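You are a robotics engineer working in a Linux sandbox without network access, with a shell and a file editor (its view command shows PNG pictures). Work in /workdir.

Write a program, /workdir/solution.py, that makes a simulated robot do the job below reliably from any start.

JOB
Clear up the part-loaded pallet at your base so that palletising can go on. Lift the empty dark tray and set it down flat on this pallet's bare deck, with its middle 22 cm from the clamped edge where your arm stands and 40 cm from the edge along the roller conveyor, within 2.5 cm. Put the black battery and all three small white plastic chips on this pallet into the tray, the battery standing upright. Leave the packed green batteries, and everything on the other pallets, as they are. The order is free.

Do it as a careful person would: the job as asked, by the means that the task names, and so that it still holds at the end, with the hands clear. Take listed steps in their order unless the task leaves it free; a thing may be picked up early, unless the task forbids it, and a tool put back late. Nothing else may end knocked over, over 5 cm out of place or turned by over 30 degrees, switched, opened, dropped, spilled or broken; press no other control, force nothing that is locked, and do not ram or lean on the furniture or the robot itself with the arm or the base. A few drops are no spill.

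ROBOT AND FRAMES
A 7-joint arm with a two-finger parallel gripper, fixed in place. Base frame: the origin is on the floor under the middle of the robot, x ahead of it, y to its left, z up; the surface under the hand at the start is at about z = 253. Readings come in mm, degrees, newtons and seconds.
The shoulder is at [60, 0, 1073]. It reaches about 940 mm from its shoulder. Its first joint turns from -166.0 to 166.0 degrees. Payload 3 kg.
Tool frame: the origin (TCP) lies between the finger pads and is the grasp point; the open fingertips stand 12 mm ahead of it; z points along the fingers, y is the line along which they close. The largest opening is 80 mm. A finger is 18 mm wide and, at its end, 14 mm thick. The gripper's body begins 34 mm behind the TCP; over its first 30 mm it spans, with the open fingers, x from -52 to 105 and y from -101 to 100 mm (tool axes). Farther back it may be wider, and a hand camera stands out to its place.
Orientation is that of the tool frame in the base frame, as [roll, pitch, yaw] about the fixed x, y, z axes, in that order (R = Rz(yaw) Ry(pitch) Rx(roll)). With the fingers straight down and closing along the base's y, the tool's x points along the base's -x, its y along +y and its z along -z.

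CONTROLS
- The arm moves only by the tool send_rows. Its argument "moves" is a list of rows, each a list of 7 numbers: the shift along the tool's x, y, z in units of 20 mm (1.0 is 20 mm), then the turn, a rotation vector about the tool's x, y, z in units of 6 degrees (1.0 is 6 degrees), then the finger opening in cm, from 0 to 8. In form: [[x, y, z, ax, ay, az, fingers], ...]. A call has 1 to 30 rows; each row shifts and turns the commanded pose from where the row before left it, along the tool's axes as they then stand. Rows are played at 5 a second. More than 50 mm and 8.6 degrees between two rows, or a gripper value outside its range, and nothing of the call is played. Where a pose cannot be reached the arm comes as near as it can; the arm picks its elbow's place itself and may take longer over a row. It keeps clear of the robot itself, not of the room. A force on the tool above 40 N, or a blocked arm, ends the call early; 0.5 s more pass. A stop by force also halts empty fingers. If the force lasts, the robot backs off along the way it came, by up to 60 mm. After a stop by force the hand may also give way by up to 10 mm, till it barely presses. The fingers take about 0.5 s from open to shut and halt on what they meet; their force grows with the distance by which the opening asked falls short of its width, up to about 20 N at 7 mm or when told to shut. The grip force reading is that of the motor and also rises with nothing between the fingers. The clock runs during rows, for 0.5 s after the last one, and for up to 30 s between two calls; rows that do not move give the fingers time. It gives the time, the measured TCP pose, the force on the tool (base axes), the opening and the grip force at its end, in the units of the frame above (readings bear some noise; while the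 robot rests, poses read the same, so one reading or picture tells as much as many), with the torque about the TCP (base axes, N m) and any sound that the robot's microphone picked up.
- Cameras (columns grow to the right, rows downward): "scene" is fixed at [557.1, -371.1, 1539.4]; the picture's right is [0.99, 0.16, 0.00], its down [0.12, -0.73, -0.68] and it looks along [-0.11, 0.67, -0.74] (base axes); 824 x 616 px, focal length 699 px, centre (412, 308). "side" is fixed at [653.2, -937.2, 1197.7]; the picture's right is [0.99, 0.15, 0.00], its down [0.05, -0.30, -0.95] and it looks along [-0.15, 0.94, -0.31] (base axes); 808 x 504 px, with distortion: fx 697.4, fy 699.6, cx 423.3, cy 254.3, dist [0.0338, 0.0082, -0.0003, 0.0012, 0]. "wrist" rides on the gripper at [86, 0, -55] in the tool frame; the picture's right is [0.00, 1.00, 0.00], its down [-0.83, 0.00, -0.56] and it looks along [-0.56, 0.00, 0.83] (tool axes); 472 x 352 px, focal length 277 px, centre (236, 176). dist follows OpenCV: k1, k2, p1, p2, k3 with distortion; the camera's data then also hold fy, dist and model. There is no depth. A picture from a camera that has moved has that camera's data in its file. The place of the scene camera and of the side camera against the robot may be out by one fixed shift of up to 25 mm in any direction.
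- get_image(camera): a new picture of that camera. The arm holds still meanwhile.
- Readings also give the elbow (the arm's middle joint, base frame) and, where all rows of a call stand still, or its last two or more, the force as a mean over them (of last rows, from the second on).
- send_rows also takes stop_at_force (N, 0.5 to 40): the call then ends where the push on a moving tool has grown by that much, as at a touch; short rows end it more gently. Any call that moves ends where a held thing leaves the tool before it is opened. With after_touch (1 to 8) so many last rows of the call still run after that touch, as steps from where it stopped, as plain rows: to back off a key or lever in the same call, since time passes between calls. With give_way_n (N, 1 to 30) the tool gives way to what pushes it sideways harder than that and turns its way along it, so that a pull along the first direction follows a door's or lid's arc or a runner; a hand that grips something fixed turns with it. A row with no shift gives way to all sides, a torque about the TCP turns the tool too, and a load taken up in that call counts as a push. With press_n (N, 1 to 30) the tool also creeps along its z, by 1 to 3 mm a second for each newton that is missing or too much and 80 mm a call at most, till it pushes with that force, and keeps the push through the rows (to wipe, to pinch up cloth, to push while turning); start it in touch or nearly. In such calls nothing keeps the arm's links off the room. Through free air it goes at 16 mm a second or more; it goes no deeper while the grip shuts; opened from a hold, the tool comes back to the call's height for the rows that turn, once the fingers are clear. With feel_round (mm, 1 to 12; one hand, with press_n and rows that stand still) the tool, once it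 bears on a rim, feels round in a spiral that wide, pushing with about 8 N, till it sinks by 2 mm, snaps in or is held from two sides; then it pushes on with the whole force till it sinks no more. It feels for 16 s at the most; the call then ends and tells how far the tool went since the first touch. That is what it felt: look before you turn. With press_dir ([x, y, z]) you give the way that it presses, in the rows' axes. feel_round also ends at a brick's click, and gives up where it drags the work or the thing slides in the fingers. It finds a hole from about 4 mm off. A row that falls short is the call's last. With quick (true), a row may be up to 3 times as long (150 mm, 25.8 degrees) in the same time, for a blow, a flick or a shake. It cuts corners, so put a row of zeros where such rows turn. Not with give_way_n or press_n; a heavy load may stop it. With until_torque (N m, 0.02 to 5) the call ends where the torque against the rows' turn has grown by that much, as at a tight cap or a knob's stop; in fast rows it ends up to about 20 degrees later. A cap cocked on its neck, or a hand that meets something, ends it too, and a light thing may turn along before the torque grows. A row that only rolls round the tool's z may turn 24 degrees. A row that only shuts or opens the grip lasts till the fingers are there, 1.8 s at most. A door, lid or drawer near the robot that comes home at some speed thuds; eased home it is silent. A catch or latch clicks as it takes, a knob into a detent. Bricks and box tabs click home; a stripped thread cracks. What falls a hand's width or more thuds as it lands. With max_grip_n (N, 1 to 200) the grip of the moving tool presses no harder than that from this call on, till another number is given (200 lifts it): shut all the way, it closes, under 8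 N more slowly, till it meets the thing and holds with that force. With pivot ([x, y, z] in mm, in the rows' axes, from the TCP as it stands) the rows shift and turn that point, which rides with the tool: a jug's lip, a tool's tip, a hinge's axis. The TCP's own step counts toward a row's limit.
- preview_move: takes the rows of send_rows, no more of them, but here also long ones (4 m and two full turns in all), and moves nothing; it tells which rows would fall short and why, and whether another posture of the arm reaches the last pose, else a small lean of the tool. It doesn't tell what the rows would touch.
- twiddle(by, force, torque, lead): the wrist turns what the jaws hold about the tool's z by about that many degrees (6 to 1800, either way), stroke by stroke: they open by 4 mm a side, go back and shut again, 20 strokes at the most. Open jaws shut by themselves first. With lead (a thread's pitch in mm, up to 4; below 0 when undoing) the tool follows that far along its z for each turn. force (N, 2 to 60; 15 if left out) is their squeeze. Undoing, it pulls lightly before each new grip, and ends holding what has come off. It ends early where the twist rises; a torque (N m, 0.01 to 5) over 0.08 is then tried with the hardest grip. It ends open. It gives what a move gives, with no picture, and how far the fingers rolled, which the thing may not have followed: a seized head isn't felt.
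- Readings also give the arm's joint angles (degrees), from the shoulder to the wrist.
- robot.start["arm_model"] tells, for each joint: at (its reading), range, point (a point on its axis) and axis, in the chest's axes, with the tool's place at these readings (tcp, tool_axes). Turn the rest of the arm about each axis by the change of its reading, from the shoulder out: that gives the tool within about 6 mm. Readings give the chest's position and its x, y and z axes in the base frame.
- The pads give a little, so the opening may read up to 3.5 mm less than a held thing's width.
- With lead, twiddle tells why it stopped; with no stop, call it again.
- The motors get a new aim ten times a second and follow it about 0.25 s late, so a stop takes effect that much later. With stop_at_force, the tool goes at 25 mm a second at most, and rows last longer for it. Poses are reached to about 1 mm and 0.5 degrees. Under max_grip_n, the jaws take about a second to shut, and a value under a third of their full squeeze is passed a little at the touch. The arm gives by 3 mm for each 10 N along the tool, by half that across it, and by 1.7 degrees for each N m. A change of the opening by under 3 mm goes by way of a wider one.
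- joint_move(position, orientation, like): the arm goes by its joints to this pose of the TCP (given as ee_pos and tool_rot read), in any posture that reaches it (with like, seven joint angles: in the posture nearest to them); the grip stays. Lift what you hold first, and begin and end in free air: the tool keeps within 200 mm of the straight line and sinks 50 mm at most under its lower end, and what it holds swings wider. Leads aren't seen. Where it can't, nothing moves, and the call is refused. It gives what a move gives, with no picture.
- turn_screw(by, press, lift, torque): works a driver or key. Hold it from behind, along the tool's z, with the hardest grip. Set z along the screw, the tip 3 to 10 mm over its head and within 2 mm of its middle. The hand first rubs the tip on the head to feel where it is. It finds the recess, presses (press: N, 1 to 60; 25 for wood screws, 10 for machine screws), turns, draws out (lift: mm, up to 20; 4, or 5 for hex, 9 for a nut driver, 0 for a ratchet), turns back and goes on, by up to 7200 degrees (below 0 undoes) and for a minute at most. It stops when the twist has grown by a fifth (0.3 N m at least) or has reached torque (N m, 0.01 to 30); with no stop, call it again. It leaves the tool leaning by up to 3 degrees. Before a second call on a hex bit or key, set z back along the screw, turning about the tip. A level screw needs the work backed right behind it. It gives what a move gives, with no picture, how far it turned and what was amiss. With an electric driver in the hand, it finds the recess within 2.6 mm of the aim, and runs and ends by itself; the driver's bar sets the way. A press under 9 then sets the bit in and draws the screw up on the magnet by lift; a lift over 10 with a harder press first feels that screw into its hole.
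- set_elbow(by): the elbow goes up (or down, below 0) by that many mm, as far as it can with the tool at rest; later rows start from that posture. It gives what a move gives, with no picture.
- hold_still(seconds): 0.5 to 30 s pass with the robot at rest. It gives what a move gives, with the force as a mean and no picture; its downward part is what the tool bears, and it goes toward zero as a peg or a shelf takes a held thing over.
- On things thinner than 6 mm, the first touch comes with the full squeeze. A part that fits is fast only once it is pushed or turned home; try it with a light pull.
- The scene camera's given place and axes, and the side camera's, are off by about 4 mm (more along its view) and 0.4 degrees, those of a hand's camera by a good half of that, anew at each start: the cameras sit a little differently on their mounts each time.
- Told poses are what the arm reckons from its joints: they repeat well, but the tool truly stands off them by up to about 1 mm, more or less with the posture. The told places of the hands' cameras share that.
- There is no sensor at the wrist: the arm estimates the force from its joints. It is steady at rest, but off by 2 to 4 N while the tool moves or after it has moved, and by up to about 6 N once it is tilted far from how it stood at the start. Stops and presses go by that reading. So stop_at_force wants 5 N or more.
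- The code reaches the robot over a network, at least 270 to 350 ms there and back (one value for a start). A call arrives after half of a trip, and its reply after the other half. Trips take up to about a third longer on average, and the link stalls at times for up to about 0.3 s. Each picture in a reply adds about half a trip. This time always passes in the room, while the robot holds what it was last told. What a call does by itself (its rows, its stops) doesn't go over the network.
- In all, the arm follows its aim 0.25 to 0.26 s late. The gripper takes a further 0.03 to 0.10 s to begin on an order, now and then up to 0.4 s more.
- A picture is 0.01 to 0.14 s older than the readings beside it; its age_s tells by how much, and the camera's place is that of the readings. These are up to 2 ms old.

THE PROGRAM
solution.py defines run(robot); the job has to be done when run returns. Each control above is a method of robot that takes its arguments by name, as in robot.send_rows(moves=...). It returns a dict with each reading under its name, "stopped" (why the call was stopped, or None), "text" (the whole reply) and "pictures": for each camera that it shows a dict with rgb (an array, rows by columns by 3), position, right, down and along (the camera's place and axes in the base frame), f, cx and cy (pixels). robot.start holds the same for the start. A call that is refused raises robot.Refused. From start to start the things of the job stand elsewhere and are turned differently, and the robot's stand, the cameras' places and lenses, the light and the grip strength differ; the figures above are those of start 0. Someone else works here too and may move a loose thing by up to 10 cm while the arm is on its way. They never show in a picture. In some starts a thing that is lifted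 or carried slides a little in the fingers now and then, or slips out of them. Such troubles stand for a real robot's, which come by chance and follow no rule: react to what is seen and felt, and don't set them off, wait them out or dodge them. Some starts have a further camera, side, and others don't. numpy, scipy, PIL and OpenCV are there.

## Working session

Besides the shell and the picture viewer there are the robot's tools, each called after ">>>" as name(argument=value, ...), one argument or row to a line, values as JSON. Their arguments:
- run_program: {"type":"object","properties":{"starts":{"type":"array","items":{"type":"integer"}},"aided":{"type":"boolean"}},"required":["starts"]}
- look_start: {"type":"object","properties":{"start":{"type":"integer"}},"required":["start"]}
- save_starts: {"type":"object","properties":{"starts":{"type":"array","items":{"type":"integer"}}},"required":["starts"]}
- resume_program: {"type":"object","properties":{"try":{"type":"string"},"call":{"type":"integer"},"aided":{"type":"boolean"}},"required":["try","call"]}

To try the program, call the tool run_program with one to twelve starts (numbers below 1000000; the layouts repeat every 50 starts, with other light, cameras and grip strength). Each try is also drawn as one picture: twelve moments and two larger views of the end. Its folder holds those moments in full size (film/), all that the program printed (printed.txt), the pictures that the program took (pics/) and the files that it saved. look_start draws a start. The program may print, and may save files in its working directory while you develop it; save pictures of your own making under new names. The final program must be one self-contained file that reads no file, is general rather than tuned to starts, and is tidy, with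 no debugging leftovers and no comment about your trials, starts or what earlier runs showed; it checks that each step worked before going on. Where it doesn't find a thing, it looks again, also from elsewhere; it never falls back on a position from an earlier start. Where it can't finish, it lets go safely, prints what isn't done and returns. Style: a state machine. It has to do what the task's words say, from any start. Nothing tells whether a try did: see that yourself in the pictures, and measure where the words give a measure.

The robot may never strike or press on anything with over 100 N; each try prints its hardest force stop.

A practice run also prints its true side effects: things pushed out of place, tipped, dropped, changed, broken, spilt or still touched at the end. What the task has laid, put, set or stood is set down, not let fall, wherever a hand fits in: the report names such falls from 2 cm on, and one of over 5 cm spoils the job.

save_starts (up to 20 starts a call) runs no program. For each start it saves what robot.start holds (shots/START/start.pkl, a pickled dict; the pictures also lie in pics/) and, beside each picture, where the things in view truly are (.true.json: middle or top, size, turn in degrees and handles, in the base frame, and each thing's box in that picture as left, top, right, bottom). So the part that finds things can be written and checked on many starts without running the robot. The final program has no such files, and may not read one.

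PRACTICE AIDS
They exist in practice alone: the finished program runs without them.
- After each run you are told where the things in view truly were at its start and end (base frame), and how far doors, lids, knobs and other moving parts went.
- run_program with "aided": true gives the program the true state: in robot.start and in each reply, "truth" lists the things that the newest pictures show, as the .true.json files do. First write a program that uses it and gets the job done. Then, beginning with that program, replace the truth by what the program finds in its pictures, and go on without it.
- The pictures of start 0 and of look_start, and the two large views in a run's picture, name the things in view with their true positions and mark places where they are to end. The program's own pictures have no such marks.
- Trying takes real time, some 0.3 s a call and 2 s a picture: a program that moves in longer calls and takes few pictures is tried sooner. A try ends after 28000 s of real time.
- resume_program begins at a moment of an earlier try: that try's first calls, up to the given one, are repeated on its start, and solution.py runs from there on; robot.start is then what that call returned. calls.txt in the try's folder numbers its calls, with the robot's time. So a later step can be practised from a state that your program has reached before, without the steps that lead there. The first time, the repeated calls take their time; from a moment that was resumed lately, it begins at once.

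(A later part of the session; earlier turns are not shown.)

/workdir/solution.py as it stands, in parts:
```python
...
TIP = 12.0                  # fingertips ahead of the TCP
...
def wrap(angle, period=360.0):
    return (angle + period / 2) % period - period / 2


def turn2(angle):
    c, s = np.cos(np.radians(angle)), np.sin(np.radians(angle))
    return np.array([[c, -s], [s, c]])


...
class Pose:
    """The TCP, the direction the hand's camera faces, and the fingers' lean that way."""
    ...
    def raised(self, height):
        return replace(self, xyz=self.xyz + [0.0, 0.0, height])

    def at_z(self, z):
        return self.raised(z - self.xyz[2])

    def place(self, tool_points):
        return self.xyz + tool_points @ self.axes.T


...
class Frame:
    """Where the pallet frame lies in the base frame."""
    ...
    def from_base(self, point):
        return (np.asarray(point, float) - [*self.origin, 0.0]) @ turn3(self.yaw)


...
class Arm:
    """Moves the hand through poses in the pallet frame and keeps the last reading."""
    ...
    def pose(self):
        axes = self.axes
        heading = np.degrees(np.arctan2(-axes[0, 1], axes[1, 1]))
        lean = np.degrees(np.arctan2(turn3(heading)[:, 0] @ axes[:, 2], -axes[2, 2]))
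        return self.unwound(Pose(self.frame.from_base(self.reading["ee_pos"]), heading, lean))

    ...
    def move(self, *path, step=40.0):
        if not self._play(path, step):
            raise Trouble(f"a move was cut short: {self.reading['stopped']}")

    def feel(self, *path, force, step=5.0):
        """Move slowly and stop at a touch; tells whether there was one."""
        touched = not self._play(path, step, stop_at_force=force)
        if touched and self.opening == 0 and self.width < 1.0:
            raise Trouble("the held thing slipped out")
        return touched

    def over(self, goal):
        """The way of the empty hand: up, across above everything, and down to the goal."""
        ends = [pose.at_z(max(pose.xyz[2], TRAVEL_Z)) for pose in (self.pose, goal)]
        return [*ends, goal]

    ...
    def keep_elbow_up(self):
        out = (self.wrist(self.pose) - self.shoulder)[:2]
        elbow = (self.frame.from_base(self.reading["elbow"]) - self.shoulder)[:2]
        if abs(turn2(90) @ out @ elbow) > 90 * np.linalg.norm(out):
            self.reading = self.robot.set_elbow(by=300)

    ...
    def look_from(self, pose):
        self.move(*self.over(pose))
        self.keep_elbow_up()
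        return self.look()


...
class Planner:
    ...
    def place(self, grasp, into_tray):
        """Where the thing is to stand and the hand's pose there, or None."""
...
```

```bash
cd /workdir; cat > dev/lg.sh <<'E'
# usage: lg.sh run pattern before after
grep -v "picture\|dark box\|lit under\|   chip \|pads\|terminals" /workdir/runs/$1/log.txt | grep -B${3:-6} -A${4:-2} -- "$2" | sed 's/the force on the tool changed by as much as was asked.*/TOUCH/; s/^ *//' | cut -c1-${5:-190}
E
sh dev/lg.sh 010_start0 "missed" 7 8; echo; sh dev/lg.sh 010_start2 "missed" 6 4; grep -h "40 N\|blocked" runs/010_*/log.txt | cut -c1-220
```

```text
== survey call 36 t=67.8 Pose([160.1 739.9 726.7] h95 l0) w 80.10 F [-1.2, 0.4, -1.4] q [ 55  31   6 142 -21   8 -60]
TRUE battery [160.3 744.2 667. ] -84 tilt 0
== choose call 44 t=82.0 Pose([ 399.8  530.4 1020.3] h0 l-8) w 80.10 F [-0.7, 0.3, -0.4] q [41 28 -2 86  0 75 -5]
== approach call 45 t=82.0 Pose([ 399.8  530.4 1020.3] h0 l-8) w 80.10 F [-0.7, 0.3, -0.4] q [41 28 -2 86  0 75 -5]
errand Box([ 41.7 579.4] 135 z620) Pose([ 39.8 579.9 634.4] h-15 l-20) room 16.32 -> Box([260. 820.] 135 z620) Pose([258.1 820.5 634.4] h-15 l-20)
== grip call 47 t=88.6 Pose([ 40.1 579.7 702.9] h-15 l-20) w 44.10 F [-0.7, 0.4, 0.5] q [ 43  28   1 154  14  18   0]
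# 50 send_rows [ 37.  583.4 634.7] F [-0.6, 0.8, -0.9] w 44.10 stopped in row 6: the force on the tool passed its limit at 40 N (the readings are from after the stop); the c []
PRINT GRIP: the fingers missed it
== recover call 52 t=98.5 Pose([ 37.  583.5 634.7] h-16 l-20) w 0.00 F [-0.6, 0.9, -0.9] q [ 40  42   4 148  15   9  -1]
== survey call 54 t=103.5 Pose([ 37.  583.4 800.7] h-16 l-20) w 30.00 F [-0.4, 0.8, -1.7] q [ 44   6  -1 161   8  33   6]
TRUE plastic chip [-46.2 666.6 507. ] -86 tilt 0
== choose call 62 t=116.8 Pose([ 401.1  530.2 1021.1] h0 l-8) w 79.80 F [-0.3, -0.1, -0.3] q [43 28 -4 86  1 74 -6]
== approach call 63 t=116.8 Pose([ 401.1  530.2 1021.1] h0 l-8) w 79.80 F [-0.3, -0.1, -0.3] q [43 28 -4 86  1 74 -6]
errand Box([170.9 233.8] 0 z620) Pose([170.9 233.8 632. ] h-0 l0) room 46.00 -> Box([180. 100.] 0 z620) Pose([180. 100. 632.] h0 l0)
== grip call 65 t=123.2 Pose([169.6 233.9 702.5] h-0 l-0) w 43.80 F [-1.2, 1.8, 0.2] q [ 14  43  -6 119  14  18 -49]
# 68 send_rows [170.7 234.2 632.1] F [0.4, 0.7, 1.5] w 44.10 stopped in row 6: TOUCH

== survey call 4 t=7.3 Pose([ 167.5  287.3 1058.8] h-0 l-24) w 80.10 F [0.8, -0.3, 0.0] q [ 21  16  -4  97 -10  88 -26]
== choose call 12 t=18.6 Pose([ 399.4  528.2 1020.9] h-0 l-8) w 80.10 F [0.3, -1.7, 1.0] q [36 38  6 70 -4 81 -2]
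== approach call 13 t=18.6 Pose([ 399.4  528.2 1020.9] h-0 l-8) w 80.10 F [0.3, -1.7, 1.0] q [36 38  6 70 -4 81 -2]
errand Box([178.8 630.6] 45 z620) Pose([178.8 630.6 632. ] h45 l0) room 46.00 -> Box([180. 700.] 45 z620) Pose([180. 700. 632.] h45 l0)
== grip call 15 t=24.6 Pose([177.7 631.8 702.7] h45 l-0) w 44.10 F [1.1, -3.3, 0.0] q [ 42  37   6 133 -19  10 -25]
# 18 send_rows [178.1 629.2 632.3] F [0.2, -2.3, 2.0] w 44.10 stopped in row 6: TOUCH
PRINT GRIP: the fingers missed it
== recover call 20 t=34.5 Pose([177.1 629.1 632.2] h45 l0) w 0.00 F [-0.3, -2.9, 1.6] q [ 44  49   2 127 -20   4 -24]
== survey call 22 t=39.5 Pose([176.3 629.4 800.9] h45 l0) w 30.00 F [0.9, -1.0, -0.8] q [ 34  21  14 139 -14  20 -30]
TRUE plastic chip [207.6 565.7 622. ] -129 tilt 0
== choose call 30 t=52.0 Pose([ 400.8  529.6 1019.2] h0 l-8) w 80.10 F [2.0, -2.5, -1.0] q [36 39  6 68 -4 82 -3]
--
TRUE plastic chip [199.4 700.1 622. ] -129 tilt 0
== choose call 52 t=91.9 Pose([ 400.8  530.6 1020.7] h-0 l-8) w 79.80 F [1.1, -2.3, -0.4] q [39 38  2 69 -2 81 -3]
== approach call 53 t=91.9 Pose([ 400.8  530.6 1020.7] h-0 l-8) w 79.80 F [1.1, -2.3, -0.4] q [39 38  2 69 -2 81 -3]
errand Box([141.  409.9] 108 z620) Pose([141.  409.9 632. ] h108 l0) room 39.25 -> Box([120. 700.] 108 z620) Pose([120. 700. 632.] h108 l0)
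== grip call 55 t=99.9 Pose([141.4 409.9 700.6] h108 l0) w 43.80 F [1.8, -1.3, -0.6] q [  15   38    6  134  -19    9 -116]
# 58 send_rows [140.1 408.9 632.4] F [3.1, -1.9, -0.3] w 43.80 stopped in row 5: TOUCH
PRINT GRIP: the fingers missed it
== recover call 60 t=109.9 Pose([140.4 408.7 635.8] h108 l-0) w 0.00 F [1.7, -1.6, 7.2] q [  18   48    2  128  -19    3 -116]
== survey call 62 t=115.6 Pose([141.6 409.6 796.5] h108 l0) w 30.00 F [0.1, -0.7, -0.6] q [   9   22   13  139  -14   21 -119]
TRUE plastic chip [156.4 417.3 622. ] 120 tilt 0
== choose call 70 t=129.4 Pose([ 399.4  529.4 1019.2] h-0 l-8) w 80.10 F [-0.9, -0.6, -0.4] q [35 38  9 69 -6 81 -2]
    # 50 send_rows [ 37.  583.4 634.7] F [-0.6, 0.8, -0.9] w 44.10 stopped in row 6: the force on the tool passed its limit at 40 N (the readings are from after the stop); the c []
    # 76 send_rows [157.6 417.4 632.3] F [1.3, -3.1, 0.5] w 44.10 stopped in row 5: the force on the tool passed its limit at 40 N (the readings are from after the stop); the c []
    # 40 send_rows [193.4 395.  632.3] F [2.0, 0.4, 0.8] w 43.90 stopped in row 6: the force on the tool passed its limit at 40 N (the readings are from after the stop); the c []
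    # 108 send_rows [205.6 535.6 635.9] F [0.8, -0.9, 3.5] w 30.80 stopped in row 1: the force on the tool passed its limit at 40 N (the readings are from after the stop); the c []
```

```bash
cd /workdir; cat > dev/x1.py <<'E'

def note(*a): pass
_log=open('log.txt','w')
def L(*a): _log.write(' '.join(str(x) for x in a)+'\n'); _log.flush()
def run(robot):
    arm=Arm(robot); p=[t for t in robot.start['truth'] if t['name']=='near left pallet'][0]
    yaw=p['yaw']+90; arm.frame=f=Frame(np.array(p['top'][:2])-turn2(yaw)@[190,496],yaw)
    rng=np.random.default_rng(int(abs(robot.start['ee_pos'][0])))
    def chip(near,pic=False):
        r=robot.get_image(camera='wrist') if pic else arm.reading
        c=[(f.from_base(t['centre']),t['yaw']-yaw,t['tilt']) for t in r.get('truth',[]) if t['name']=='plastic chip']
        return min(c,key=lambda q:np.linalg.norm(q[0][:2]-near[:2])) if c else None
    def shut(o,n=4,**kw):
        arm.opening=o; arm.reading=robot.send_rows(moves=[[0,0,0,0,0,0,o/10]]*n,**kw)
    arm.look_from(Pose([170,520,1060],0,-24)); home=np.array([200,500.]); at=chip(home,True)[0]
    for k in range(36):
        mode=('full','g5','g12')[k%3]; off=rng.choice([0,0,20,-20,45,90]); lat=rng.uniform(-4,4,2); dz=(0,0.7,1.5)[(k//3)%3]
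        arm.opening=44; arm.move(*arm.over(Pose([at[0],at[1],700],0)) if k==0 else [Pose([at[0],at[1],690],arm.pose.heading)])
        c=chip(at,True)
        if c is None or c[0][2]<615 or np.linalg.norm(c[0][:2]-home)>190: L('lost',c); break
        at=c[0]; h=wrap(c[1]+off-30,180)+30
        g=Pose([*(at[:2]+lat),632],h); arm.move(g.raised(20)); arm.move(g.raised(4),step=8)
        t=arm.feel(g.raised(-4),force=6,step=0.8); st=str(arm.reading['stopped'])[-0:60][35:60]; z0=arm.pose.xyz[2]; f0=arm.load
        if dz: arm.move(arm.pose.raised(dz))
        z1=arm.pose.xyz[2]; c1=chip(at)
        shut(0,max_grip_n={'full':200,'g5':5,'g12':12}[mode]); w=arm.width; z2=arm.pose.xyz[2]; ff=arm.reading['finger_force']; c2=chip(at)
        try: arm.move(arm.pose.raised(15),step=6)
        except Trouble as e: L('  ',e)
        c3=chip(at,True)
        L(k,mode,'off',off,'lat',(lat@turn2(h)).round(1),'dz',dz,'z',round(z0,1),round(z1,1),round(z2,1),'limit' if 'limit' in st else '','w',w,ff,arm.width,'chip',None if c3 is None else ((c3[0]-at).round(1),round(wrap(c3[1]-c[1])),c3[2]),'live',None if c2 is None else (c2[0]-at).round(1))
        if c3 is not None: at=c3[0]
        if arm.width>5:
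            arm.move(Pose([*home,z2+15],arm.pose.heading),step=20); arm.move(arm.pose.at_z(z2+1.5),step=6); at=np.array([*home,622])
        shut(44,max_grip_n=200)
E
cat src/1* src/2* src/3* dev/x1.py > solution.py
```

```text
(no output)
```

>>> run_program(
  starts=[2,3],
  aided=true,
)

```text
start 2: the program ran to its end; ended at 639 s after 423 calls; force stops 1, the hardest at 40 N; side effects: none; picture: runs/011_start2/film.png
truly, at the start (base frame, mm): dark tray middle [714.0, 573.0, 730.0], turned -45.0 degrees; near left pallet top [477.0, 287.0, 620.0], turned -45.0 degrees; plastic chip middle [372.0, 372.0, 622.0], turned -94.0 degrees; plastic chip middle [501.0, 190.0, 622.0], turned 161.0 degrees; plastic chip middle [178.0, 574.0, 622.0], turned -33.0 degrees; battery middle [109.0, 518.0, 667.0], turned 171.0 degrees
truly, at the end (base frame, mm): dark tray middle [714.0, 573.0, 730.0], turned -45.0 degrees; near left pallet top [477.0, 287.0, 620.0], turned -45.0 degrees; plastic chip middle [372.0, 372.0, 622.0], turned -94.0 degrees; plastic chip middle [480.0, 297.0, 622.0], turned -176.0 degrees; plastic chip middle [178.0, 574.0, 622.0], turned -33.0 degrees; battery middle [109.0, 518.0, 667.0], turned 171.0 degrees; light green battery middle [682.0, 439.0, 662.0], turned -45.0 degrees; light green battery middle [601.0, 519.0, 662.0], turned -45.0 degrees; light green battery middle [763.0, 358.0, 662.0], turned -45.0 degrees; pallet middle [696.0, 507.0, 550.0], turned -45.0 degrees; light green battery middle [520.0, 600.0, 662.0], turned -45.0 degrees; light green battery middle [814.0, 407.0, 662.0], turned -45.0 degrees; light green battery middle [844.0, 277.0, 662.0], turned -45.0 degrees; light green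 battery middle [571.0, 650.0, 662.0], turned -45.0 degrees; pallet clamp middle [535.0, -73.0, 581.0], slid to -0.2 (shut 0.0, open 45.0); light green battery middle [439.0, 681.0, 662.0], turned -45.0 degrees
truly, parts that move: pallet clamp slides from 0 (shut) to 45 (open) mm: -0.2 at the start, -0.2 to -0.2 on the way, -0.2 at the end

start 3: the program ran to its end; ended at 653 s after 415 calls; force stops 2, the hardest at 41 N; side effects: none; picture: runs/011_start3/film.png
truly, at the start (base frame, mm): dark tray middle [749.0, 467.0, 730.0], turned -45.0 degrees; near left pallet top [512.0, 181.0, 620.0], turned -45.0 degrees; plastic chip middle [529.0, 173.0, 622.0], turned -5.0 degrees; plastic chip middle [587.0, 113.0, 622.0], turned 39.0 degrees; plastic chip middle [375.0, 472.0, 622.0], turned 64.0 degrees; battery middle [237.0, 453.0, 667.0], turned 115.0 degrees
truly, at the end (base frame, mm): dark tray middle [749.0, 467.0, 730.0], turned -45.0 degrees; near left pallet top [512.0, 181.0, 620.0], turned -45.0 degrees; plastic chip middle [518.0, 193.0, 622.0], turned 60.0 degrees; plastic chip middle [587.0, 113.0, 622.0], turned 39.0 degrees; plastic chip middle [375.0, 472.0, 622.0], turned 64.0 degrees; battery middle [237.0, 453.0, 667.0], turned 115.0 degrees; light green battery middle [799.0, 252.0, 662.0], turned -45.0 degrees; pallet middle [731.0, 401.0, 550.0], turned -45.0 degrees; light green battery middle [555.0, 494.0, 662.0], turned -45.0 degrees; light green battery middle [849.0, 301.0, 662.0], turned -45.0 degrees; light green battery middle [880.0, 171.0, 662.0], turned -45.0 degrees; light green battery middle [607.0, 544.0, 662.0], turned -45.0 degrees; pallet clamp middle [571.0, -179.0, 581.0],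 slid to -0.2 (shut 0.0, open 45.0); light green battery middle [475.0, 575.0, 662.0], turned -45.0 degrees; pallet clamp middle [118.0, 274.0, 581.0], slid to -0.2 (shut 0.0, open 45.0); light green battery middle [931.0, 220.0, 662.0], turned -45.0 degrees
truly, parts that move: pallet clamp slides from 0 (shut) to 45 (open) mm: -0.2 at the start, -0.2 to -0.2 on the way, -0.2 at the end
```

```bash
cd /workdir; cat runs/011_start2/log.txt runs/011_start3/log.txt | sed 's/array(//g; s/  */ /g' | cut -c1-150
```

```text
0 full off 0 lat [-2.2 0.2] dz 0 z 632.3 632.3 632.4 limit w 15.6 30.0 15.6 chip ([-1.4, 2.8, 15. ]), 5, 0) live [-1.4 2.8 0. ]
1 g5 off 20 lat [0.3 3.4] dz 0 z 632.4 632.4 632.4 w 18.0 4.2 18.0 chip ([ 0.7, 2.1, 15. ]), 11, 0) live [1.4 1.4 1. ]
2 g12 off -20 lat [0.9 1.4] dz 0 z 632.6 632.6 632.6 w 17.1 11.5 17.1 chip ([-0.7, -3.5, 15. ]), -23, 2) live [-1.4 -4.2 0. ]
3 full off 0 lat [ 3. -0.4] dz 0.7 z 632.4 632.4 633.2 w 16.5 29.8 16.5 chip ([ 0., 0., 15.]), 0, 1) live [0. 0. 0.]
4 g5 off 0 lat [-3.4 -0.3] dz 0.7 z 632.6 632.6 633.1 w 16.8 7.3 16.8 chip ([ 0., 0., 15.]), 1, 0) live [ 0.7 -0.7 0. ]
5 g12 off 0 lat [3. 0.8] dz 0.7 z 632.7 632.6 632.6 w 16.8 10.6 16.8 chip ([-0.7, -0.7, 15. ]), 1, 1) live [-0.7 -0.7 0. ]
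6 full off -20 lat [0.8 1.9] dz 1.5 z 632.4 633.6 633.7 w 16.8 28.4 16.8 chip ([-2.8, -4.2, 16. ]), -27, 3) live [-2.8 -4.2 1. ]
7 g5 off 90 lat [3.5 0.5] dz 1.5 z 632.7 633.3 633.3 w 24.9 6.5 24.9 chip ([ 0., 0., 15.]), 0, 0) live [0. 0. 0.]
8 g12 off 0 lat [0.8 0.3] dz 1.5 z 632.4 633.6 633.3 w 16.8 10.6 16.8 chip ([-0.7, -0.7, 16. ]), 0, 1) live [0. 0. 0.]
9 full off 90 lat [2.8 0.8] dz 0 z 632.5 632.5 632.5 w 24.6 29.7 24.6 chip ([ 0., 0., 15.]), 0, 0) live [0. 0. 0.]
10 g5 off 90 lat [ 0.1 -1.8] dz 0 z 632.3 632.3 632.3 w 24.9 6.5 24.9 chip ([-0. , -2.8, 15. ]), 1, 0) live [-0. -2.8 0. ]
11 g12 off 0 lat [-2.4 2.8] dz 0 z 632.3 632.3 632.4 w 16.5 10.8 16.5 chip ([-2.8, 0. , 15. ]), 2, 1) live [-2.8 0. 0. ]
12 full off 20 lat [-1.2 -0.7] dz 0.7 z 632.7 633.5 633.4 w 15.9 30.2 15.9 chip ([ 3.5, -9.2, 14. ]), 41, 0) live [ 3.5 -9.2 0. ]
13 g5 off 45 lat [ 1.5 -0.3] dz 0.7 z 632.3 633.3 632.9 w 22.5 6.2 22.5 chip ([ 0.7, -0.7, 15. ]), 0, 0) live [ 0.7 -0.7 0. ]
14 g12 off 0 lat [4.1 1.3] dz 0.7 z 632.0 633.1 633.1 w 16.5 10.4 16.5 chip ([ 1.4, 0. , 15. ]), 0, 0) live [1.4 0. 0. ]
15 full off -20 lat [1. 0.8] dz 1.5 z 632.4 633.7 633.8 w 16.2 30.5 16.2 chip ([-0.7, -2.1, 15. ]), -18, 1) live [-0.7 -2.1 0. ]
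16 g5 off 90 lat [-3.3 -2.2] dz 1.5 z 632.4 633.9 633.9 w 22.8 6.0 22.8 chip ([ 4.2, -1.4, 15. ]), 15, 1) live [ 4.2 -1.4 0. ]
17 g12 off 45 lat [-3.1 2.8] dz 1.5 z 632.4 633.7 633.7 w 22.2 11.8 22.2 chip ([ 0. , 1.4, 15. ]), 2, 0) live [0. 1.4 0. ]
18 full off 20 lat [-0.7 2.7] dz 0 z 632.3 632.3 632.4 w 15.9 30.1 15.9 chip ([-3.5, 6.4, 15. ]), 29, 1) live [-3.5 6.4 0. ]
19 g5 off 90 lat [-3.3 2.6] dz 0 z 632.6 632.6 632.6 w 24.9 4.1 24.9 chip ([-1.4, 1.4, 15. ]), 1, 0) live [-1.4 0. 0. ]
20 g12 off -20 lat [0.9 2.1] dz 0 z 632.3 632.3 632.2 w 17.1 11.7 17.1 chip ([ 2.8, -1.4, 15. ]), -23, 0) live [ 2.8 -1.4 0. ]
21 full off 45 lat [-0.4 2.5] dz 0.7 z 632.5 633.5 633.5 w 21.9 29.8 21.9 chip ([ 0. , 1.4, 15. ]), 0, 1) live [0. 1.4 0. ]
22 g5 off 45 lat [-1.3 2.3] dz 0.7 z 632.6 633.6 633.5 w 22.5 7.4 22.5 chip ([ 0. , 1.4, 15. ]), 0, 1) live [0. 1.4 0. ]
23 g12 off -20 lat [-0.4 -3.7] dz 0.7 z 632.4 633.7 633.5 w 16.5 10.7 16.5 chip ([ 3.5, 2.1, 17. ]), -15, 0) live [2.8 1.4 2. ]
24 full off 20 lat [1.5 0.8] dz 1.5 z 632.2 634.0 633.9 w 15.6 29.9 15.6 chip ([-1.4, 1.4, 15. ]), 27, 0) live [-1.4 1.4 0. ]
25 g5 off -20 lat [ 1.5 -0.4] dz 1.5 z 632.2 633.5 633.4 w 16.8 7.3 16.8 chip ([ 0.7, -2.1, 15. ]), -17, 1) live [ 1.4 -1.4 0. ]
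26 g12 off 0 lat [0.5 3.8] dz 1.5 z 632.2 633.4 633.5 w 17.1 10.9 17.1 chip ([ 2.8, 1.4, 15. ]), -2, 0) live [2.8 1.4 0. ]
27 full off 0 lat [-0.8 4.5] dz 0 z 632.4 632.4 632.4 w 16.8 29.6 16.8 chip ([ 3.5, 2.1, 15. ]), -2, 0) live [3.5 2.1 0. ]
28 g5 off 0 lat [ 1. -0.3] dz 0 z 632.3 632.3 632.3 w 16.5 5.3 16.5 chip ([-2.1, 2.1, 15. ]), 9, 1) live [-2.1 2.1 0. ]
29 g12 off 0 lat [-0.6 -3.3] dz 0 z 632.3 632.3 632.3 w 16.2 11.9 16.2 chip ([-3.5, -0.7, 15. ]), 9, 0) live [-3.5 -0.7 0. ]
30 full off 0 lat [-5.3 1.5] dz 0.7 z 632.3 633.4 632.9 w 16.5 30.7 16.5 chip ([ 0.7, 0.7, 15. ]), -1, 1) live [0.7 0.7 0. ]
31 g5 off 0 lat [ 2.1 -2.6] dz 0.7 z 632.5 633.3 633.3 w 16.8 6.9 16.8 chip ([-0.7, -2.1, 14. ]), 5, 0) live [-0.7 -2.1 0. ]
32 g12 off -20 lat [-0.1 2.4] dz 0.7 z 632.3 632.3 632.8 w 16.2 10.4 16.2 chip ([ 2.1, 0.7, 15. ]), -10, 2) live [2.8 1.4 0. ]
33 full off 0 lat [-1.6 3.3] dz 1.5 z 632.4 633.9 633.8 w 16.5 30.7 16.5 chip ([ 2.1, 2.1, 15. ]), -2, 3) live [1.4 1.4 1. ]
34 g5 off -20 lat [-2.4 -2.9] dz 1.5 z 632.1 633.5 633.5 w 16.5 7.2 16.5 chip ([-1.4, -2.8, 16. ]), -13, 1) live [-1.4 -2.8 0. ]
35 g12 off 0 lat [ 0.8 -2.3] dz 1.5 z 632.5 633.3 633.2 w 16.2 11.6 16.2 chip ([-2.1, -0.7, 16. ]), 8, 1) live [-2.1 -0.7 0. ]
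0 full off 0 lat [-1.9 1.4] dz 0 z 632.0 632.0 632.1 w 15.8 34.0 15.8 chip ([ 2.1, -0.7, 15. ]), 7, 1) live [ 2.1 -0.7 0. ]
1 g5 off -20 lat [3. 2.6] dz 0 z 632.3 632.3 632.3 w 16.7 4.5 16.7 chip ([-3.5, -0.7, 15. ]), -13, 2) live [-2.8 0. 0. ]
2 g12 off 45 lat [-2.3 3.1] dz 0 z 632.3 632.3 632.4 w 23.9 9.5 23.9 chip ([ 0.7, 3.5, 14. ]), 1, 0) live [0.7 3.5 0. ]
3 full off -20 lat [ 2.4 -0.6] dz 0.7 z 632.1 633.2 633.0 w 15.8 33.9 15.8 chip ([ 0. , -1.4, 16. ]), -13, 3) live [ 0. -1.4 1. ]
4 g5 off 90 lat [-1.7 -3.4] dz 0.7 z 632.3 633.1 632.9 limit w 28.1 7.5 28.1 chip ([ 2.1, -3.5, 14. ]), 1, 0) live [ 2.1 -3.5 0. ]
5 g12 off -20 lat [-3.9 1.9] dz 0.7 z 631.9 633.3 632.6 w 16.3 10.1 16.3 chip ([-3.5, 2.1, 16. ]), -12, 1) live [-2.1 2.1 0. ]
6 full off 0 lat [-2. -1.6] dz 1.5 z 632.2 633.2 635.8 w 0.0 26.4 0.0 chip ([9.2, 0.7, 0. ]), -4, 0) live [9.2 0.7 0. ]
7 g5 off 45 lat [-1.6 -2.1] dz 1.5 z 632.2 633.4 633.3 w 24.1 6.6 24.1 chip ([-2.1, -2.1, 15. ]), 2, 0) live [-0.7 -2.1 0. ]
8 g12 off 45 lat [-0.1 -1.8] dz 1.5 z 632.1 633.4 633.4 w 23.9 10.0 23.9 chip ([-1.4, -1.4, 15. ]), 1, 0) live [-1.4 -1.4 0. ]
9 full off 0 lat [4.1 3.1] dz 0 z 632.1 632.1 632.1 w 16.1 33.1 16.1 chip ([-2.8, 0. , 15. ]), -4, 1) live [-2.8 0. 0. ]
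10 g5 off 0 lat [3.7 3.5] dz 0 z 632.2 632.2 632.4 w 16.9 7.3 16.9 chip ([-2.8, 0. , 15. ]), -2, 0) live [-2.8 0. 0. ]
11 g12 off -20 lat [3.1 0.8] dz 0 z 632.0 632.0 632.0 w 16.5 9.8 16.5 chip ([-2.1, 0.7, 16. ]), -19, 3) live [-1.4 0. 1. ]
12 full off -20 lat [ 3.2 -2.3] dz 0.7 z 632.1 632.2 632.3 w 15.6 33.8 15.4 chip ([ 1.4, -1.4, 15. ]), -14, 0) live [ 1.4 -1.4 0. ]
13 g5 off 45 lat [-1.6 1.2] dz 0.7 z 632.2 633.3 633.2 w 24.1 6.5 24.1 chip ([-0.7, -0.7, 15. ]), 0, 0) live [-0.7 -0.7 0. ]
14 g12 off 0 lat [ 1.5 -2.6] dz 0.7 z 632.0 632.7 632.6 w 16.3 10.0 16.3 chip ([ 1.4, -1.4, 15. ]), 5, 0) live [ 2.1 -0.7 0. ]
15 full off 0 lat [-2.1 2.3] dz 1.5 z 632.3 633.6 633.5 w 16.3 33.5 16.3 chip ([-2.1, 2.1, 15. ]), -1, 1) live [-2.1 2.1 0. ]
16 g5 off -20 lat [-4.3 0.6] dz 1.5 z 632.1 633.2 633.0 w 16.7 4.1 16.7 chip ([ 0. , 2.8, 15. ]), -9, 1) live [0.7 2.1 0. ]
17 g12 off 0 lat [2.5 0.5] dz 1.5 z 632.2 633.7 633.8 w 16.3 10.0 16.3 chip ([-0.7, 0.7, 15. ]), 7, 0) live [-1.4 0. 0. ]
18 full off -20 lat [-3. -2.1] dz 0 z 632.2 632.2 632.3 w 17.3 33.9 17.3 chip ([ 4.9, 2.1, 15. ]), -29, 0) live [4.9 0.7 0. ]
19 g5 off 45 lat [-1.5 2.8] dz 0 z 632.2 632.2 632.3 w 24.3 4.0 24.3 chip ([-2.1, 0.7, 15. ]), 1, 0) live [-2.1 0.7 0. ]
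20 g12 off 20 lat [1.4 4.5] dz 0 z 632.1 632.1 632.1 w 16.3 9.3 16.3 chip ([ 0. , 7.1, 15. ]), 27, 0) live [-0.7 7.8 0. ]
21 full off 90 lat [-1.2 -3.5] dz 0.7 z 632.3 632.4 632.3 w 0.0 26.8 0.0 chip ([ 75. , -25.5, 0. ]), 141, 0) live [ 75. -25.5 0. ]
22 g5 off 0 lat [3.3 2.7] dz 0.7 z 632.3 632.3 632.7 w 17.1 3.6 17.1 chip ([-1.4, 1.4, 15. ]), 4, 0) live [-1.4 1.4 0. ]
23 g12 off 0 lat [ 2.5 -2. ] dz 0.7 z 632.2 632.2 632.3 w 16.9 9.8 16.9 chip ([ 0.7, -2.1, 15. ]), -1, 0) live [ 1.4 -1.4 0. ]
24 full off 90 lat [ 0.3 -4. ] dz 1.5 z 632.1 633.4 633.3 w 0.0 25.0 0.0 chip ([-11.3, 53.7, 0. ]), -37, 0) live [-11.3 53.7 0. ]
25 g5 off 0 lat [1.7 2. ] dz 1.5 z 632.0 633.6 633.3 w 16.7 3.9 16.7 chip ([ 1.4, 1.4, 15. ]), 8, 0) live [1.4 1.4 0. ]
26 g12 off 90 lat [-2.6 -1.3] dz 1.5 z 632.2 633.1 633.1 w 28.1 9.3 28.1 chip ([ 1.4, 0. , 15. ]), 1, 0) live [1.4 0. 0. ]
27 full off -20 lat [-2. -0.8] dz 0 z 632.0 632.0 632.1 w 15.8 33.9 15.8 chip ([-3.5, -0.7, 15. ]), -14, 1) live [-3.5 -0.7 1. ]
28 g5 off -20 lat [-0.9 -0. ] dz 0 z 632.1 632.1 632.1 w 16.5 7.0 16.5 chip ([-2.8, 1.4, 15. ]), -13, 0) live [-2.1 0.7 0. ]
29 g12 off 0 lat [-1.5 -0.6] dz 0 z 632.3 632.3 632.4 w 16.5 9.7 16.5 chip ([ 0. , -1.4, 14. ]), 2, 0) live [ 0. -1.4 0. ]
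30 full off 45 lat [-0.4 2.5] dz 0.7 z 631.9 631.9 633.1 w 23.4 34.2 23.4 chip ([-2.1, 2.1, 14. ]), 1, 0) live [-1.4 2.8 0. ]
31 g5 off 20 lat [-1.6 -3.9] dz 0.7 z 632.1 632.3 632.4 w 17.9 5.1 17.9 chip ([ 0.7, -3.5, 15. ]), 10, 1) live [ 1.4 -2.8 0. ]
32 g12 off 20 lat [-2.7 1. ] dz 0.7 z 632.1 633.0 632.9 w 16.3 9.5 16.3 chip ([ 2.8, 0. , 15. ]), 27, 0) live [2.8 0. 0. ]
33 full off -20 lat [-1.1 1.3] dz 1.5 z 632.1 633.3 633.3 w 16.0 34.1 16.0 chip ([ 2.8, 0. , 15. ]), -18, 1) live [2.8 0. 0. ]
34 g5 off 90 lat [-3.5 -1. ] dz 1.5 z 631.9 633.7 633.7 w 0.0 0.0 0.0 chip ([-18.4, -52.3, 0. ]), 22, 0) live [-18.4 -52.3 0. ]
35 g12 off 0 lat [-2.8 -2.3] dz 1.5 z 632.2 633.1 633.0 w 16.7 10.2 16.7 chip ([ 0.7, -2.1, 16. ]), 0, 1) live [-0.7 -2.1 0. ]
```

```bash
cd /workdir; python3 - <<'E'
s=open('dev/x1.py').read()
a=s.index('    for k in range(36):')
s=s[:a]+'''    home=np.array([200,450.]); res={}
    for k in range(42):
        lean=(-37,-30,-20,-10,10,18,0)[k%7]; off=rng.choice([0,0,15,-15,30,-30,45,-45]); lat=rng.uniform(-3,3,2)
        arm.opening=44
        if k==0: arm.move(*arm.over(Pose([at[0],at[1],700],0)))
        else: arm.move(arm.pose.at_z(690))
        c=chip(at,k==0)
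        if c is None or c[0][2]<615 or np.linalg.norm(c[0][:2]-home)>190: L('lost',c); break
        at=c[0]; h=wrap(c[1]+off-30,180)+30
        g=Pose(np.zeros(3),h,lean); tips=g.place(np.array([[x,0.,TIP] for x in np.linspace(-9,9,19)])); lo=tips[:,2].min()
        g.xyz=np.array([*(at[:2]+lat-tips[tips[:,2]<lo+2,:2].mean(0)),620-lo])
        arm.move(g.raised(60)); arm.keep_elbow_up(); arm.move(g.raised(20)); arm.move(g.raised(5),step=8)
        t=arm.feel(g.raised(-5),force=6,step=1.0); st=str(arm.reading['stopped']); z0=arm.pose.xyz[2]-g.xyz[2]
        shut(0,max_grip_n=6); w=arm.width; z2=arm.pose.xyz[2]
        try: arm.move(arm.pose.raised(15),step=6)
        except Trouble as e: L('  ',e)
        c3=chip(at)
        L(k,'lean',lean,'off',off,'lat',(lat@turn2(h)).round(1),'z',round(z0,1),'limit' if 'limit' in st else '','w',w,arm.width,'chip',None if c3 is None else ((c3[0]-at).round(1),round(wrap(c3[1]-c[1])),c3[2]))
        if c3 is not None: at=c3[0]
        if arm.width>5:
            arm.move(Pose([*home,z2+15],arm.pose.heading,lean),step=20); arm.move(arm.pose.at_z(z2+1.5),step=6); at=np.array([*home,622])
        shut(44,max_grip_n=200)
'''
open('dev/x2.py','w').write(s)
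E
cat src/1* src/2* src/3* dev/x2.py > solution.py
```

```text
(no output)
```

>>> run_program(
  starts=[3,20],
  aided=true,
)

```text
start 3: the program ran to its end; ended at 770 s after 420 calls; force stops 0; side effects: none; picture: runs/012_start3/film.png
truly, at the start (base frame, mm): dark tray middle [749.0, 467.0, 730.0], turned -45.0 degrees; near left pallet top [512.0, 181.0, 620.0], turned -45.0 degrees; plastic chip middle [529.0, 173.0, 622.0], turned -5.0 degrees; plastic chip middle [587.0, 113.0, 622.0], turned 39.0 degrees; plastic chip middle [375.0, 472.0, 622.0], turned 64.0 degrees; battery middle [237.0, 453.0, 667.0], turned 115.0 degrees
truly, at the end (base frame, mm): dark tray middle [749.0, 467.0, 730.0], turned -45.0 degrees; near left pallet top [512.0, 181.0, 620.0], turned -45.0 degrees; plastic chip middle [552.0, 154.0, 622.0], turned -83.0 degrees; plastic chip middle [594.0, 116.0, 622.0], turned 35.0 degrees; plastic chip middle [375.0, 472.0, 622.0], turned 64.0 degrees; battery middle [237.0, 453.0, 667.0], turned 115.0 degrees; light green battery middle [799.0, 252.0, 662.0], turned -45.0 degrees; pallet middle [731.0, 401.0, 550.0], turned -45.0 degrees; light green battery middle [880.0, 171.0, 662.0], turned -45.0 degrees; light green battery middle [849.0, 301.0, 662.0], turned -45.0 degrees; pallet clamp middle [571.0, -179.0, 581.0], slid to -0.2 (shut 0.0, open 45.0); light green battery middle [555.0, 494.0, 662.0], turned -45.0 degrees; light green battery middle [931.0, 220.0, 662.0], turned -45.0 degrees; light green battery middle [607.0, 544.0, 662.0], turned -45.0 degrees; light green battery middle [899.0, 352.0, 662.0], turned -45.0 degrees; light green battery middle [961.0, 90.0, 662.0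], turned -45.0 degrees
truly, parts that move: pallet clamp slides from 0 (shut) to 45 (open) mm: -0.2 at the start, -0.2 to -0.2 on the way, -0.2 at the end

start 20: the program ran to its end; ended at 783 s after 426 calls; force stops 0; side effects: none; picture: runs/012_start20/film.png
truly, at the start (base frame, mm): dark tray middle [714.0, 502.0, 730.0], turned -45.0 degrees; near left pallet top [477.0, 216.0, 620.0], turned -45.0 degrees; plastic chip middle [425.0, 316.0, 622.0], turned -91.0 degrees; plastic chip middle [559.0, 185.0, 622.0], turned 137.0 degrees; plastic chip middle [224.0, 523.0, 622.0], turned 167.0 degrees; battery middle [291.0, 549.0, 667.0], turned -40.0 degrees
truly, at the end (base frame, mm): dark tray middle [714.0, 502.0, 730.0], turned -45.0 degrees; near left pallet top [477.0, 216.0, 620.0], turned -45.0 degrees; plastic chip middle [425.0, 316.0, 622.0], turned -91.0 degrees; plastic chip middle [518.0, 189.0, 622.0], turned 106.0 degrees; plastic chip middle [224.0, 523.0, 622.0], turned 167.0 degrees; battery middle [291.0, 549.0, 667.0], turned -40.0 degrees; light green battery middle [682.0, 368.0, 662.0], turned -45.0 degrees; light green battery middle [763.0, 287.0, 662.0], turned -45.0 degrees; light green battery middle [602.0, 449.0, 662.0], turned -45.0 degrees; pallet middle [696.0, 436.0, 550.0], turned -45.0 degrees; light green battery middle [844.0, 206.0, 662.0], turned -45.0 degrees; pallet clamp middle [535.0, -143.0, 581.0], slid to -0.2 (shut 0.0, open 45.0); light green battery middle [520.0, 529.0, 662.0], turned -45.0 degrees; light green battery middle [895.0, 255.0, 662.0], turned -45.0 degrees; light green battery middle [571.0, 579.0, 662.0], turned -45.0 degrees; light green battery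 middle [925.0, 125.0, 662.0], turned -45.0 degrees
truly, parts that move: pallet clamp slides from 0 (shut) to 45 (open) mm: -0.2 at the start, -0.2 to -0.2 on the way, -0.2 at the end
```

```bash
cd /workdir; cat runs/012_start*/log.txt | sed 's/array(//g; s/  */ /g' | cut -d' ' -f2- | sort -k2,2n -s | cut -c1-120
```

```text
lean -37 off 0 lat [ 0.9 -2. ] z 0.4 w 16.8 16.8 chip ([ 0.7, -0.7, 15. ]), -1, 0)
lean -37 off 0 lat [-2.1 -1.5] z 0.3 w 16.0 16.0 chip ([ 0.7, -0.7, 15. ]), -1, 0)
lean -37 off 0 lat [0.3 2.6] z 0.3 w 16.4 16.4 chip ([-2.8, 1.4, 15. ]), 2, 0)
lean -37 off -15 lat [ 1.8 -0.1] z 0.3 w 16.4 16.4 chip ([-0.7, -0.7, 16. ]), -8, 0)
lean -37 off -30 lat [-0.2 2.4] z 0.0 w 16.2 16.2 chip ([-6.4, 2.1, 15. ]), -18, 1)
lean -37 off 0 lat [-0.4 -0.8] z 0.5 w 16.4 16.4 chip ([ 1.4, 0. , 15. ]), 0, 0)
lean -37 off 15 lat [-1.1 1.4] z -0.4 w 16.1 16.1 chip ([ 1.4, 1.4, 15. ]), 5, 0)
lean -37 off -30 lat [-0.2 2. ] z -0.2 w 18.1 18.1 chip ([-1.4, 0. , 15. ]), -1, 0)
lean -37 off 0 lat [-0.4 -2.2] z -0.1 w 0.0 0.0 chip ([ 17. , -48.1, 0. ]), 4, 0)
lean -37 off -45 lat [-2.8 0.2] z 0.0 w 13.7 13.7 chip ([ 5.7, 7.1, 15. ]), -31, 1)
lean -37 off -30 lat [-0.7 -0. ] z 0.0 w 16.3 16.3 chip ([ 2.8, 0. , 15. ]), -11, 1)
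lean -37 off 0 lat [-2.6 -0.6] z 0.0 w 16.3 16.3 chip ([-1.4, -1.4, 14. ]), 8, 0)
lean -30 off 0 lat [ 0.7 -0.1] z 0.3 w 16.4 16.4 chip ([ 0., 0., 15.]), 0, 1)
lean -30 off -30 lat [0.1 1.9] z 0.3 w 16.4 16.4 chip ([-4.2, -2.8, 15. ]), -21, 1)
lean -30 off -15 lat [-0.1 -3.3] z 0.2 w 16.4 16.4 chip ([ 0.7, -3.5, 15. ]), -7, 0)
lean -30 off -45 lat [0.2 1. ] z 0.3 w 0.0 0.0 chip ([-42.4, 1.4, 0. ]), -24, 0)
lean -30 off -30 lat [-2.3 -0.3] z 0.5 w 16.4 16.4 chip ([-4.2, 0. , 15. ]), -24, 1)
lean -30 off 0 lat [-1.7 -3.5] z 0.5 w 16.0 16.0 chip ([ 2.8, -1.4, 14. ]), -3, 0)
lean -30 off 30 lat [-3. 0.4] z -0.1 w 15.8 15.8 chip ([ 0. , 1.4, 15. ]), 24, 4)
lean -30 off -30 lat [-0.9 1. ] z 0.0 w 16.5 16.5 chip ([-2.1, 2.1, 15. ]), -12, 1)
lean -30 off 0 lat [-0.2 2.3] z 3.8 w 0.0 0.0 chip ([0., 0., 0.]), 0, 0)
lean -30 off 15 lat [ 3.1 -0.8] z -0.1 w 0.0 0.0 chip ([ -9.9, -38.2, 0. ]), 19, 0)
lean -30 off 0 lat [-1.2 -0.2] z -0.1 w 16.5 16.5 chip ([-0.7, 2.1, 15. ]), 7, 1)
lean -30 off 45 lat [-1.9 -0.5] z -0.3 w 0.0 0.0 chip ([ 3.5, 17.7, 0. ]), 27, 0)
lean -20 off 15 lat [-1.2 2.7] z 0.5 w 16.0 16.0 chip ([-3.5, 0.7, 15. ]), 9, 1)
lean -20 off 45 lat [-1.7 1. ] z 0.2 w 22.6 22.6 chip ([-0.7, 0.7, 15. ]), 0, 1)
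lean -20 off -15 lat [ 2.2 -1.3] z 0.4 w 16.6 16.6 chip ([-0.7, -2.1, 15. ]), -7, 0)
lean -20 off -30 lat [ 1.9 -1.9] z 0.3 w 16.4 16.4 chip ([-2.1, -2.1, 15. ]), -20, 0)
lean -20 off 45 lat [ 3.1 -0.2] z 0.4 w 0.0 0.0 chip ([-16.3, -10.6, 0. ]), 67, 0)
lean -20 off 15 lat [-2.2 -0.9] z 0.5 w 16.0 16.0 chip ([ 0.7, 0.7, 15. ]), 3, 0)
lean -20 off -30 lat [-2.8 0.7] z 0.1 w 16.3 16.3 chip ([-2.8, 2.8, 15. ]), -26, 1)
lean -20 off 0 lat [3.6 1.4] z -0.1 w 16.3 16.3 chip ([-1.4, 0. , 15. ]), 5, 1)
lean -20 off -30 lat [-2.5 2. ] z -0.2 w 15.6 15.6 chip ([-1.4, 4.2, 15. ]), -16, 2)
lean -20 off 0 lat [-0.1 -2.4] z -0.1 w 16.3 16.3 chip ([ 1.4, 0. , 14. ]), 6, 0)
lean -20 off 45 lat [0.3 1.9] z 0.0 w 0.0 0.0 chip ([13.4, 16.3, 0. ]), 55, 0)
lean -20 off -15 lat [ 3.5 -1. ] z -0.1 w 16.1 16.1 chip ([-0.7, -2.1, 15. ]), -10, 0)
lean -10 off 45 lat [-2.5 0.7] z 0.5 w 0.0 0.0 chip ([ 14.8, -14.8, 0. ]), -6, 0)
lean -10 off 15 lat [ 1.8 -1.9] z 0.5 w 17.8 17.8 chip ([ 0., 0., 15.]), 2, 0)
lean -10 off 0 lat [0.6 0.9] z 0.4 w 16.8 16.8 chip ([-2.1, 0.7, 15. ]), 1, 0)
lean -10 off 0 lat [ 1.3 -3.2] z 0.5 w 17.2 17.2 chip ([ 0. , -2.8, 15. ]), -2, 0)
lean -10 off -30 lat [-0.6 -2.1] z 0.3 w 16.4 16.4 chip ([-3.5, -3.5, 15. ]), -22, 0)
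lean -10 off -15 lat [-0.7 1.2] z 0.4 w 16.4 16.4 chip ([-0.7, 0.7, 14. ]), -7, 0)
lean -10 off -30 lat [ 1.8 -0.4] z -0.1 w 16.5 16.5 chip ([-1.4, 7.1, 15. ]), -23, 1)
lean -10 off 0 lat [-3.6 -1.1] z 0.0 w 16.1 16.1 chip ([-1.4, -1.4, 15. ]), -2, 1)
lean -10 off 15 lat [ 1.5 -1.2] z 0.0 w 16.5 16.5 chip ([ 1.4, 0. , 15. ]), 22, 0)
lean -10 off -45 lat [ 2.9 -0.6] z 0.1 w 16.7 16.7 chip ([ 4.2, 4.2, 15. ]), -31, 0)
lean -10 off -15 lat [-2.7 -1.6] z 0.2 w 16.7 16.7 chip ([ 0., 0., 15.]), -1, 0)
lean -10 off 0 lat [-0.4 0. ] z 0.0 w 16.5 16.5 chip ([-1.4, -1.4, 15. ]), 7, 0)
lean 0 off -15 lat [-1.2 -1.2] z 0.8 w 16.6 16.6 chip ([ 2.1, 0.7, 15. ]), -8, 0)
lean 0 off 0 lat [-1.4 -1.4] z 0.5 w 17.2 17.2 chip ([ 0.7, -0.7, 15. ]), 0, 1)
lean 0 off -15 lat [3.8 0.1] z 0.5 w 17.0 17.0 chip ([-0.7, -0.7, 15. ]), 0, 1)
lean 0 off 0 lat [ 1.7 -2.7] z 0.3 w 17.0 17.0 chip ([ 0. , -2.8, 14. ]), 1, 0)
lean 0 off -45 lat [ 3. -0.1] z 0.4 w 17.0 17.0 chip ([-1.4, -1.4, 15. ]), -30, 1)
lean 0 off 45 lat [1.6 1.3] z 0.4 w 22.4 22.4 chip ([-2.1, -0.7, 15. ]), 0, 0)
lean 0 off 0 lat [1.8 0.5] z 0.2 w 16.5 16.5 chip ([-1.4, 1.4, 14. ]), 6, 0)
lean 0 off -30 lat [-1.5 0.4] z 0.1 w 16.9 16.9 chip ([-0.7, 4.9, 15. ]), -15, 1)
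a move was cut short: stopped in row 3: the held thing left the tool; the commanded pose is now the measured one
lean 0 off -15 lat [2.6 2.4] z 0.1 w 16.5 16.5 chip ([-3.5, 2.1, 15. ]), -7, 0)
lean 0 off -30 lat [-1.6 -0.2] z 0.1 w 17.1 17.1 chip ([ 5.7, 0. , 15. ]), -29, 0)
lean 0 off -45 lat [-0.2 -2.7] z 0.0 w 21.3 21.3 chip ([-1.4, -4.2, 15. ]), -15, 0)
lean 0 off 0 lat [2.5 1. ] z 0.0 w 16.9 16.9 chip ([-0.7, 2.1, 15. ]), 0, 0)
lean 10 off -15 lat [-2.1 -1.7] z 0.5 w 16.6 16.6 chip ([ 1.4, -1.4, 16. ]), -6, 4)
lean 10 off -30 lat [ 1.9 -2. ] z 0.3 w 16.6 16.6 chip ([-3.5, -3.5, 15. ]), -20, 1)
lean 10 off 0 lat [3.4 0.7] z 0.5 w 16.6 16.6 chip ([ 0.7, 2.1, 15. ]), 9, 1)
lean 10 off 45 lat [-0.5 1.4] z 0.4 w 22.6 22.6 chip ([-2.1, 0.7, 15. ]), 0, 0)
lean 10 off 0 lat [-2.4 -0.7] z 0.5 w 16.4 16.4 chip ([ 2.1, -0.7, 15. ]), 8, 1)
lean 10 off -15 lat [1.8 1.6] z 0.6 w 16.6 16.6 chip ([ 0. , 1.4, 15. ]), -6, 2)
lean 10 off 45 lat [ 1. -2.7] z 0.3 w 24.1 24.1 chip ([ 0. , -2.8, 15. ]), 1, 0)
lean 10 off -30 lat [ 2.4 -0.1] z -0.1 w 16.3 16.3 chip ([ 0.7, 4.9, 15. ]), -23, 0)
lean 10 off 30 lat [ 1.2 -2.5] z 0.1 w 18.6 18.6 chip ([-4.9, 2.1, 15. ]), 16, 0)
lean 10 off 15 lat [ 1.7 -1. ] z 0.0 w 16.7 16.7 chip ([ 0.7, -0.7, 15. ]), 5, 0)
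lean 10 off -15 lat [-1.5 1.6] z 0.1 w 16.5 16.5 chip ([-0.7, 3.5, 15. ]), -8, 1)
lean 10 off 0 lat [ 1.9 -0.2] z 0.0 w 16.3 16.3 chip ([ 0., 0., 15.]), 0, 0)
lean 18 off -30 lat [ 0.9 -0. ] z 0.4 w 18.2 18.2 chip ([-1.4, 1.4, 15. ]), 0, 1)
lean 18 off 45 lat [-1. -2.2] z 0.5 w 22.6 22.6 chip ([ 2.1, 0.7, 15. ]), 0, 1)
lean 18 off 0 lat [-1.3 1.8] z 0.4 w 16.6 16.6 chip ([-2.8, 0. , 15. ]), 13, 0)
lean 18 off 0 lat [2.1 1.1] z 0.7 w 16.4 16.4 chip ([ 0.7, 0.7, 15. ]), 9, 0)
lean 18 off 30 lat [ 1.3 -2.4] z 0.7 w 0.0 0.0 chip ([ -2.8, -14.1, 0. ]), 60, 0)
lean 18 off 0 lat [ 0.4 -0.5] z 0.4 w 16.4 16.4 chip ([ 0.7, 0.7, 16. ]), 8, 0)
lean 18 off 30 lat [ 0.9 -3.1] z -0.1 w 18.6 18.6 chip ([-3.5, 2.1, 15. ]), 13, 0)
lean 18 off 30 lat [0.9 2.8] z 0.3 w 18.4 18.4 chip ([ 0.7, 6.4, 14. ]), 18, 1)
lean 18 off -30 lat [-0.5 2.3] z -0.2 w 13.1 0.0 chip ([-2.8, 12.7, 0. ]), -26, 0)
lean 18 off -45 lat [ 0.3 -2.2] z 0.3 w 16.1 16.3 chip ([ 6.4, 0.7, 14. ]), -37, 0)
lean 18 off 30 lat [0.8 1.1] z 0.2 w 16.0 16.0 chip ([-1.4, -1.4, 15. ]), 19, 0)
lean 18 off -30 lat [-2.5 -1.6] z 0.3 w 16.3 16.3 chip ([ 4.2, 2.8, 15. ]), -21, 1)
```

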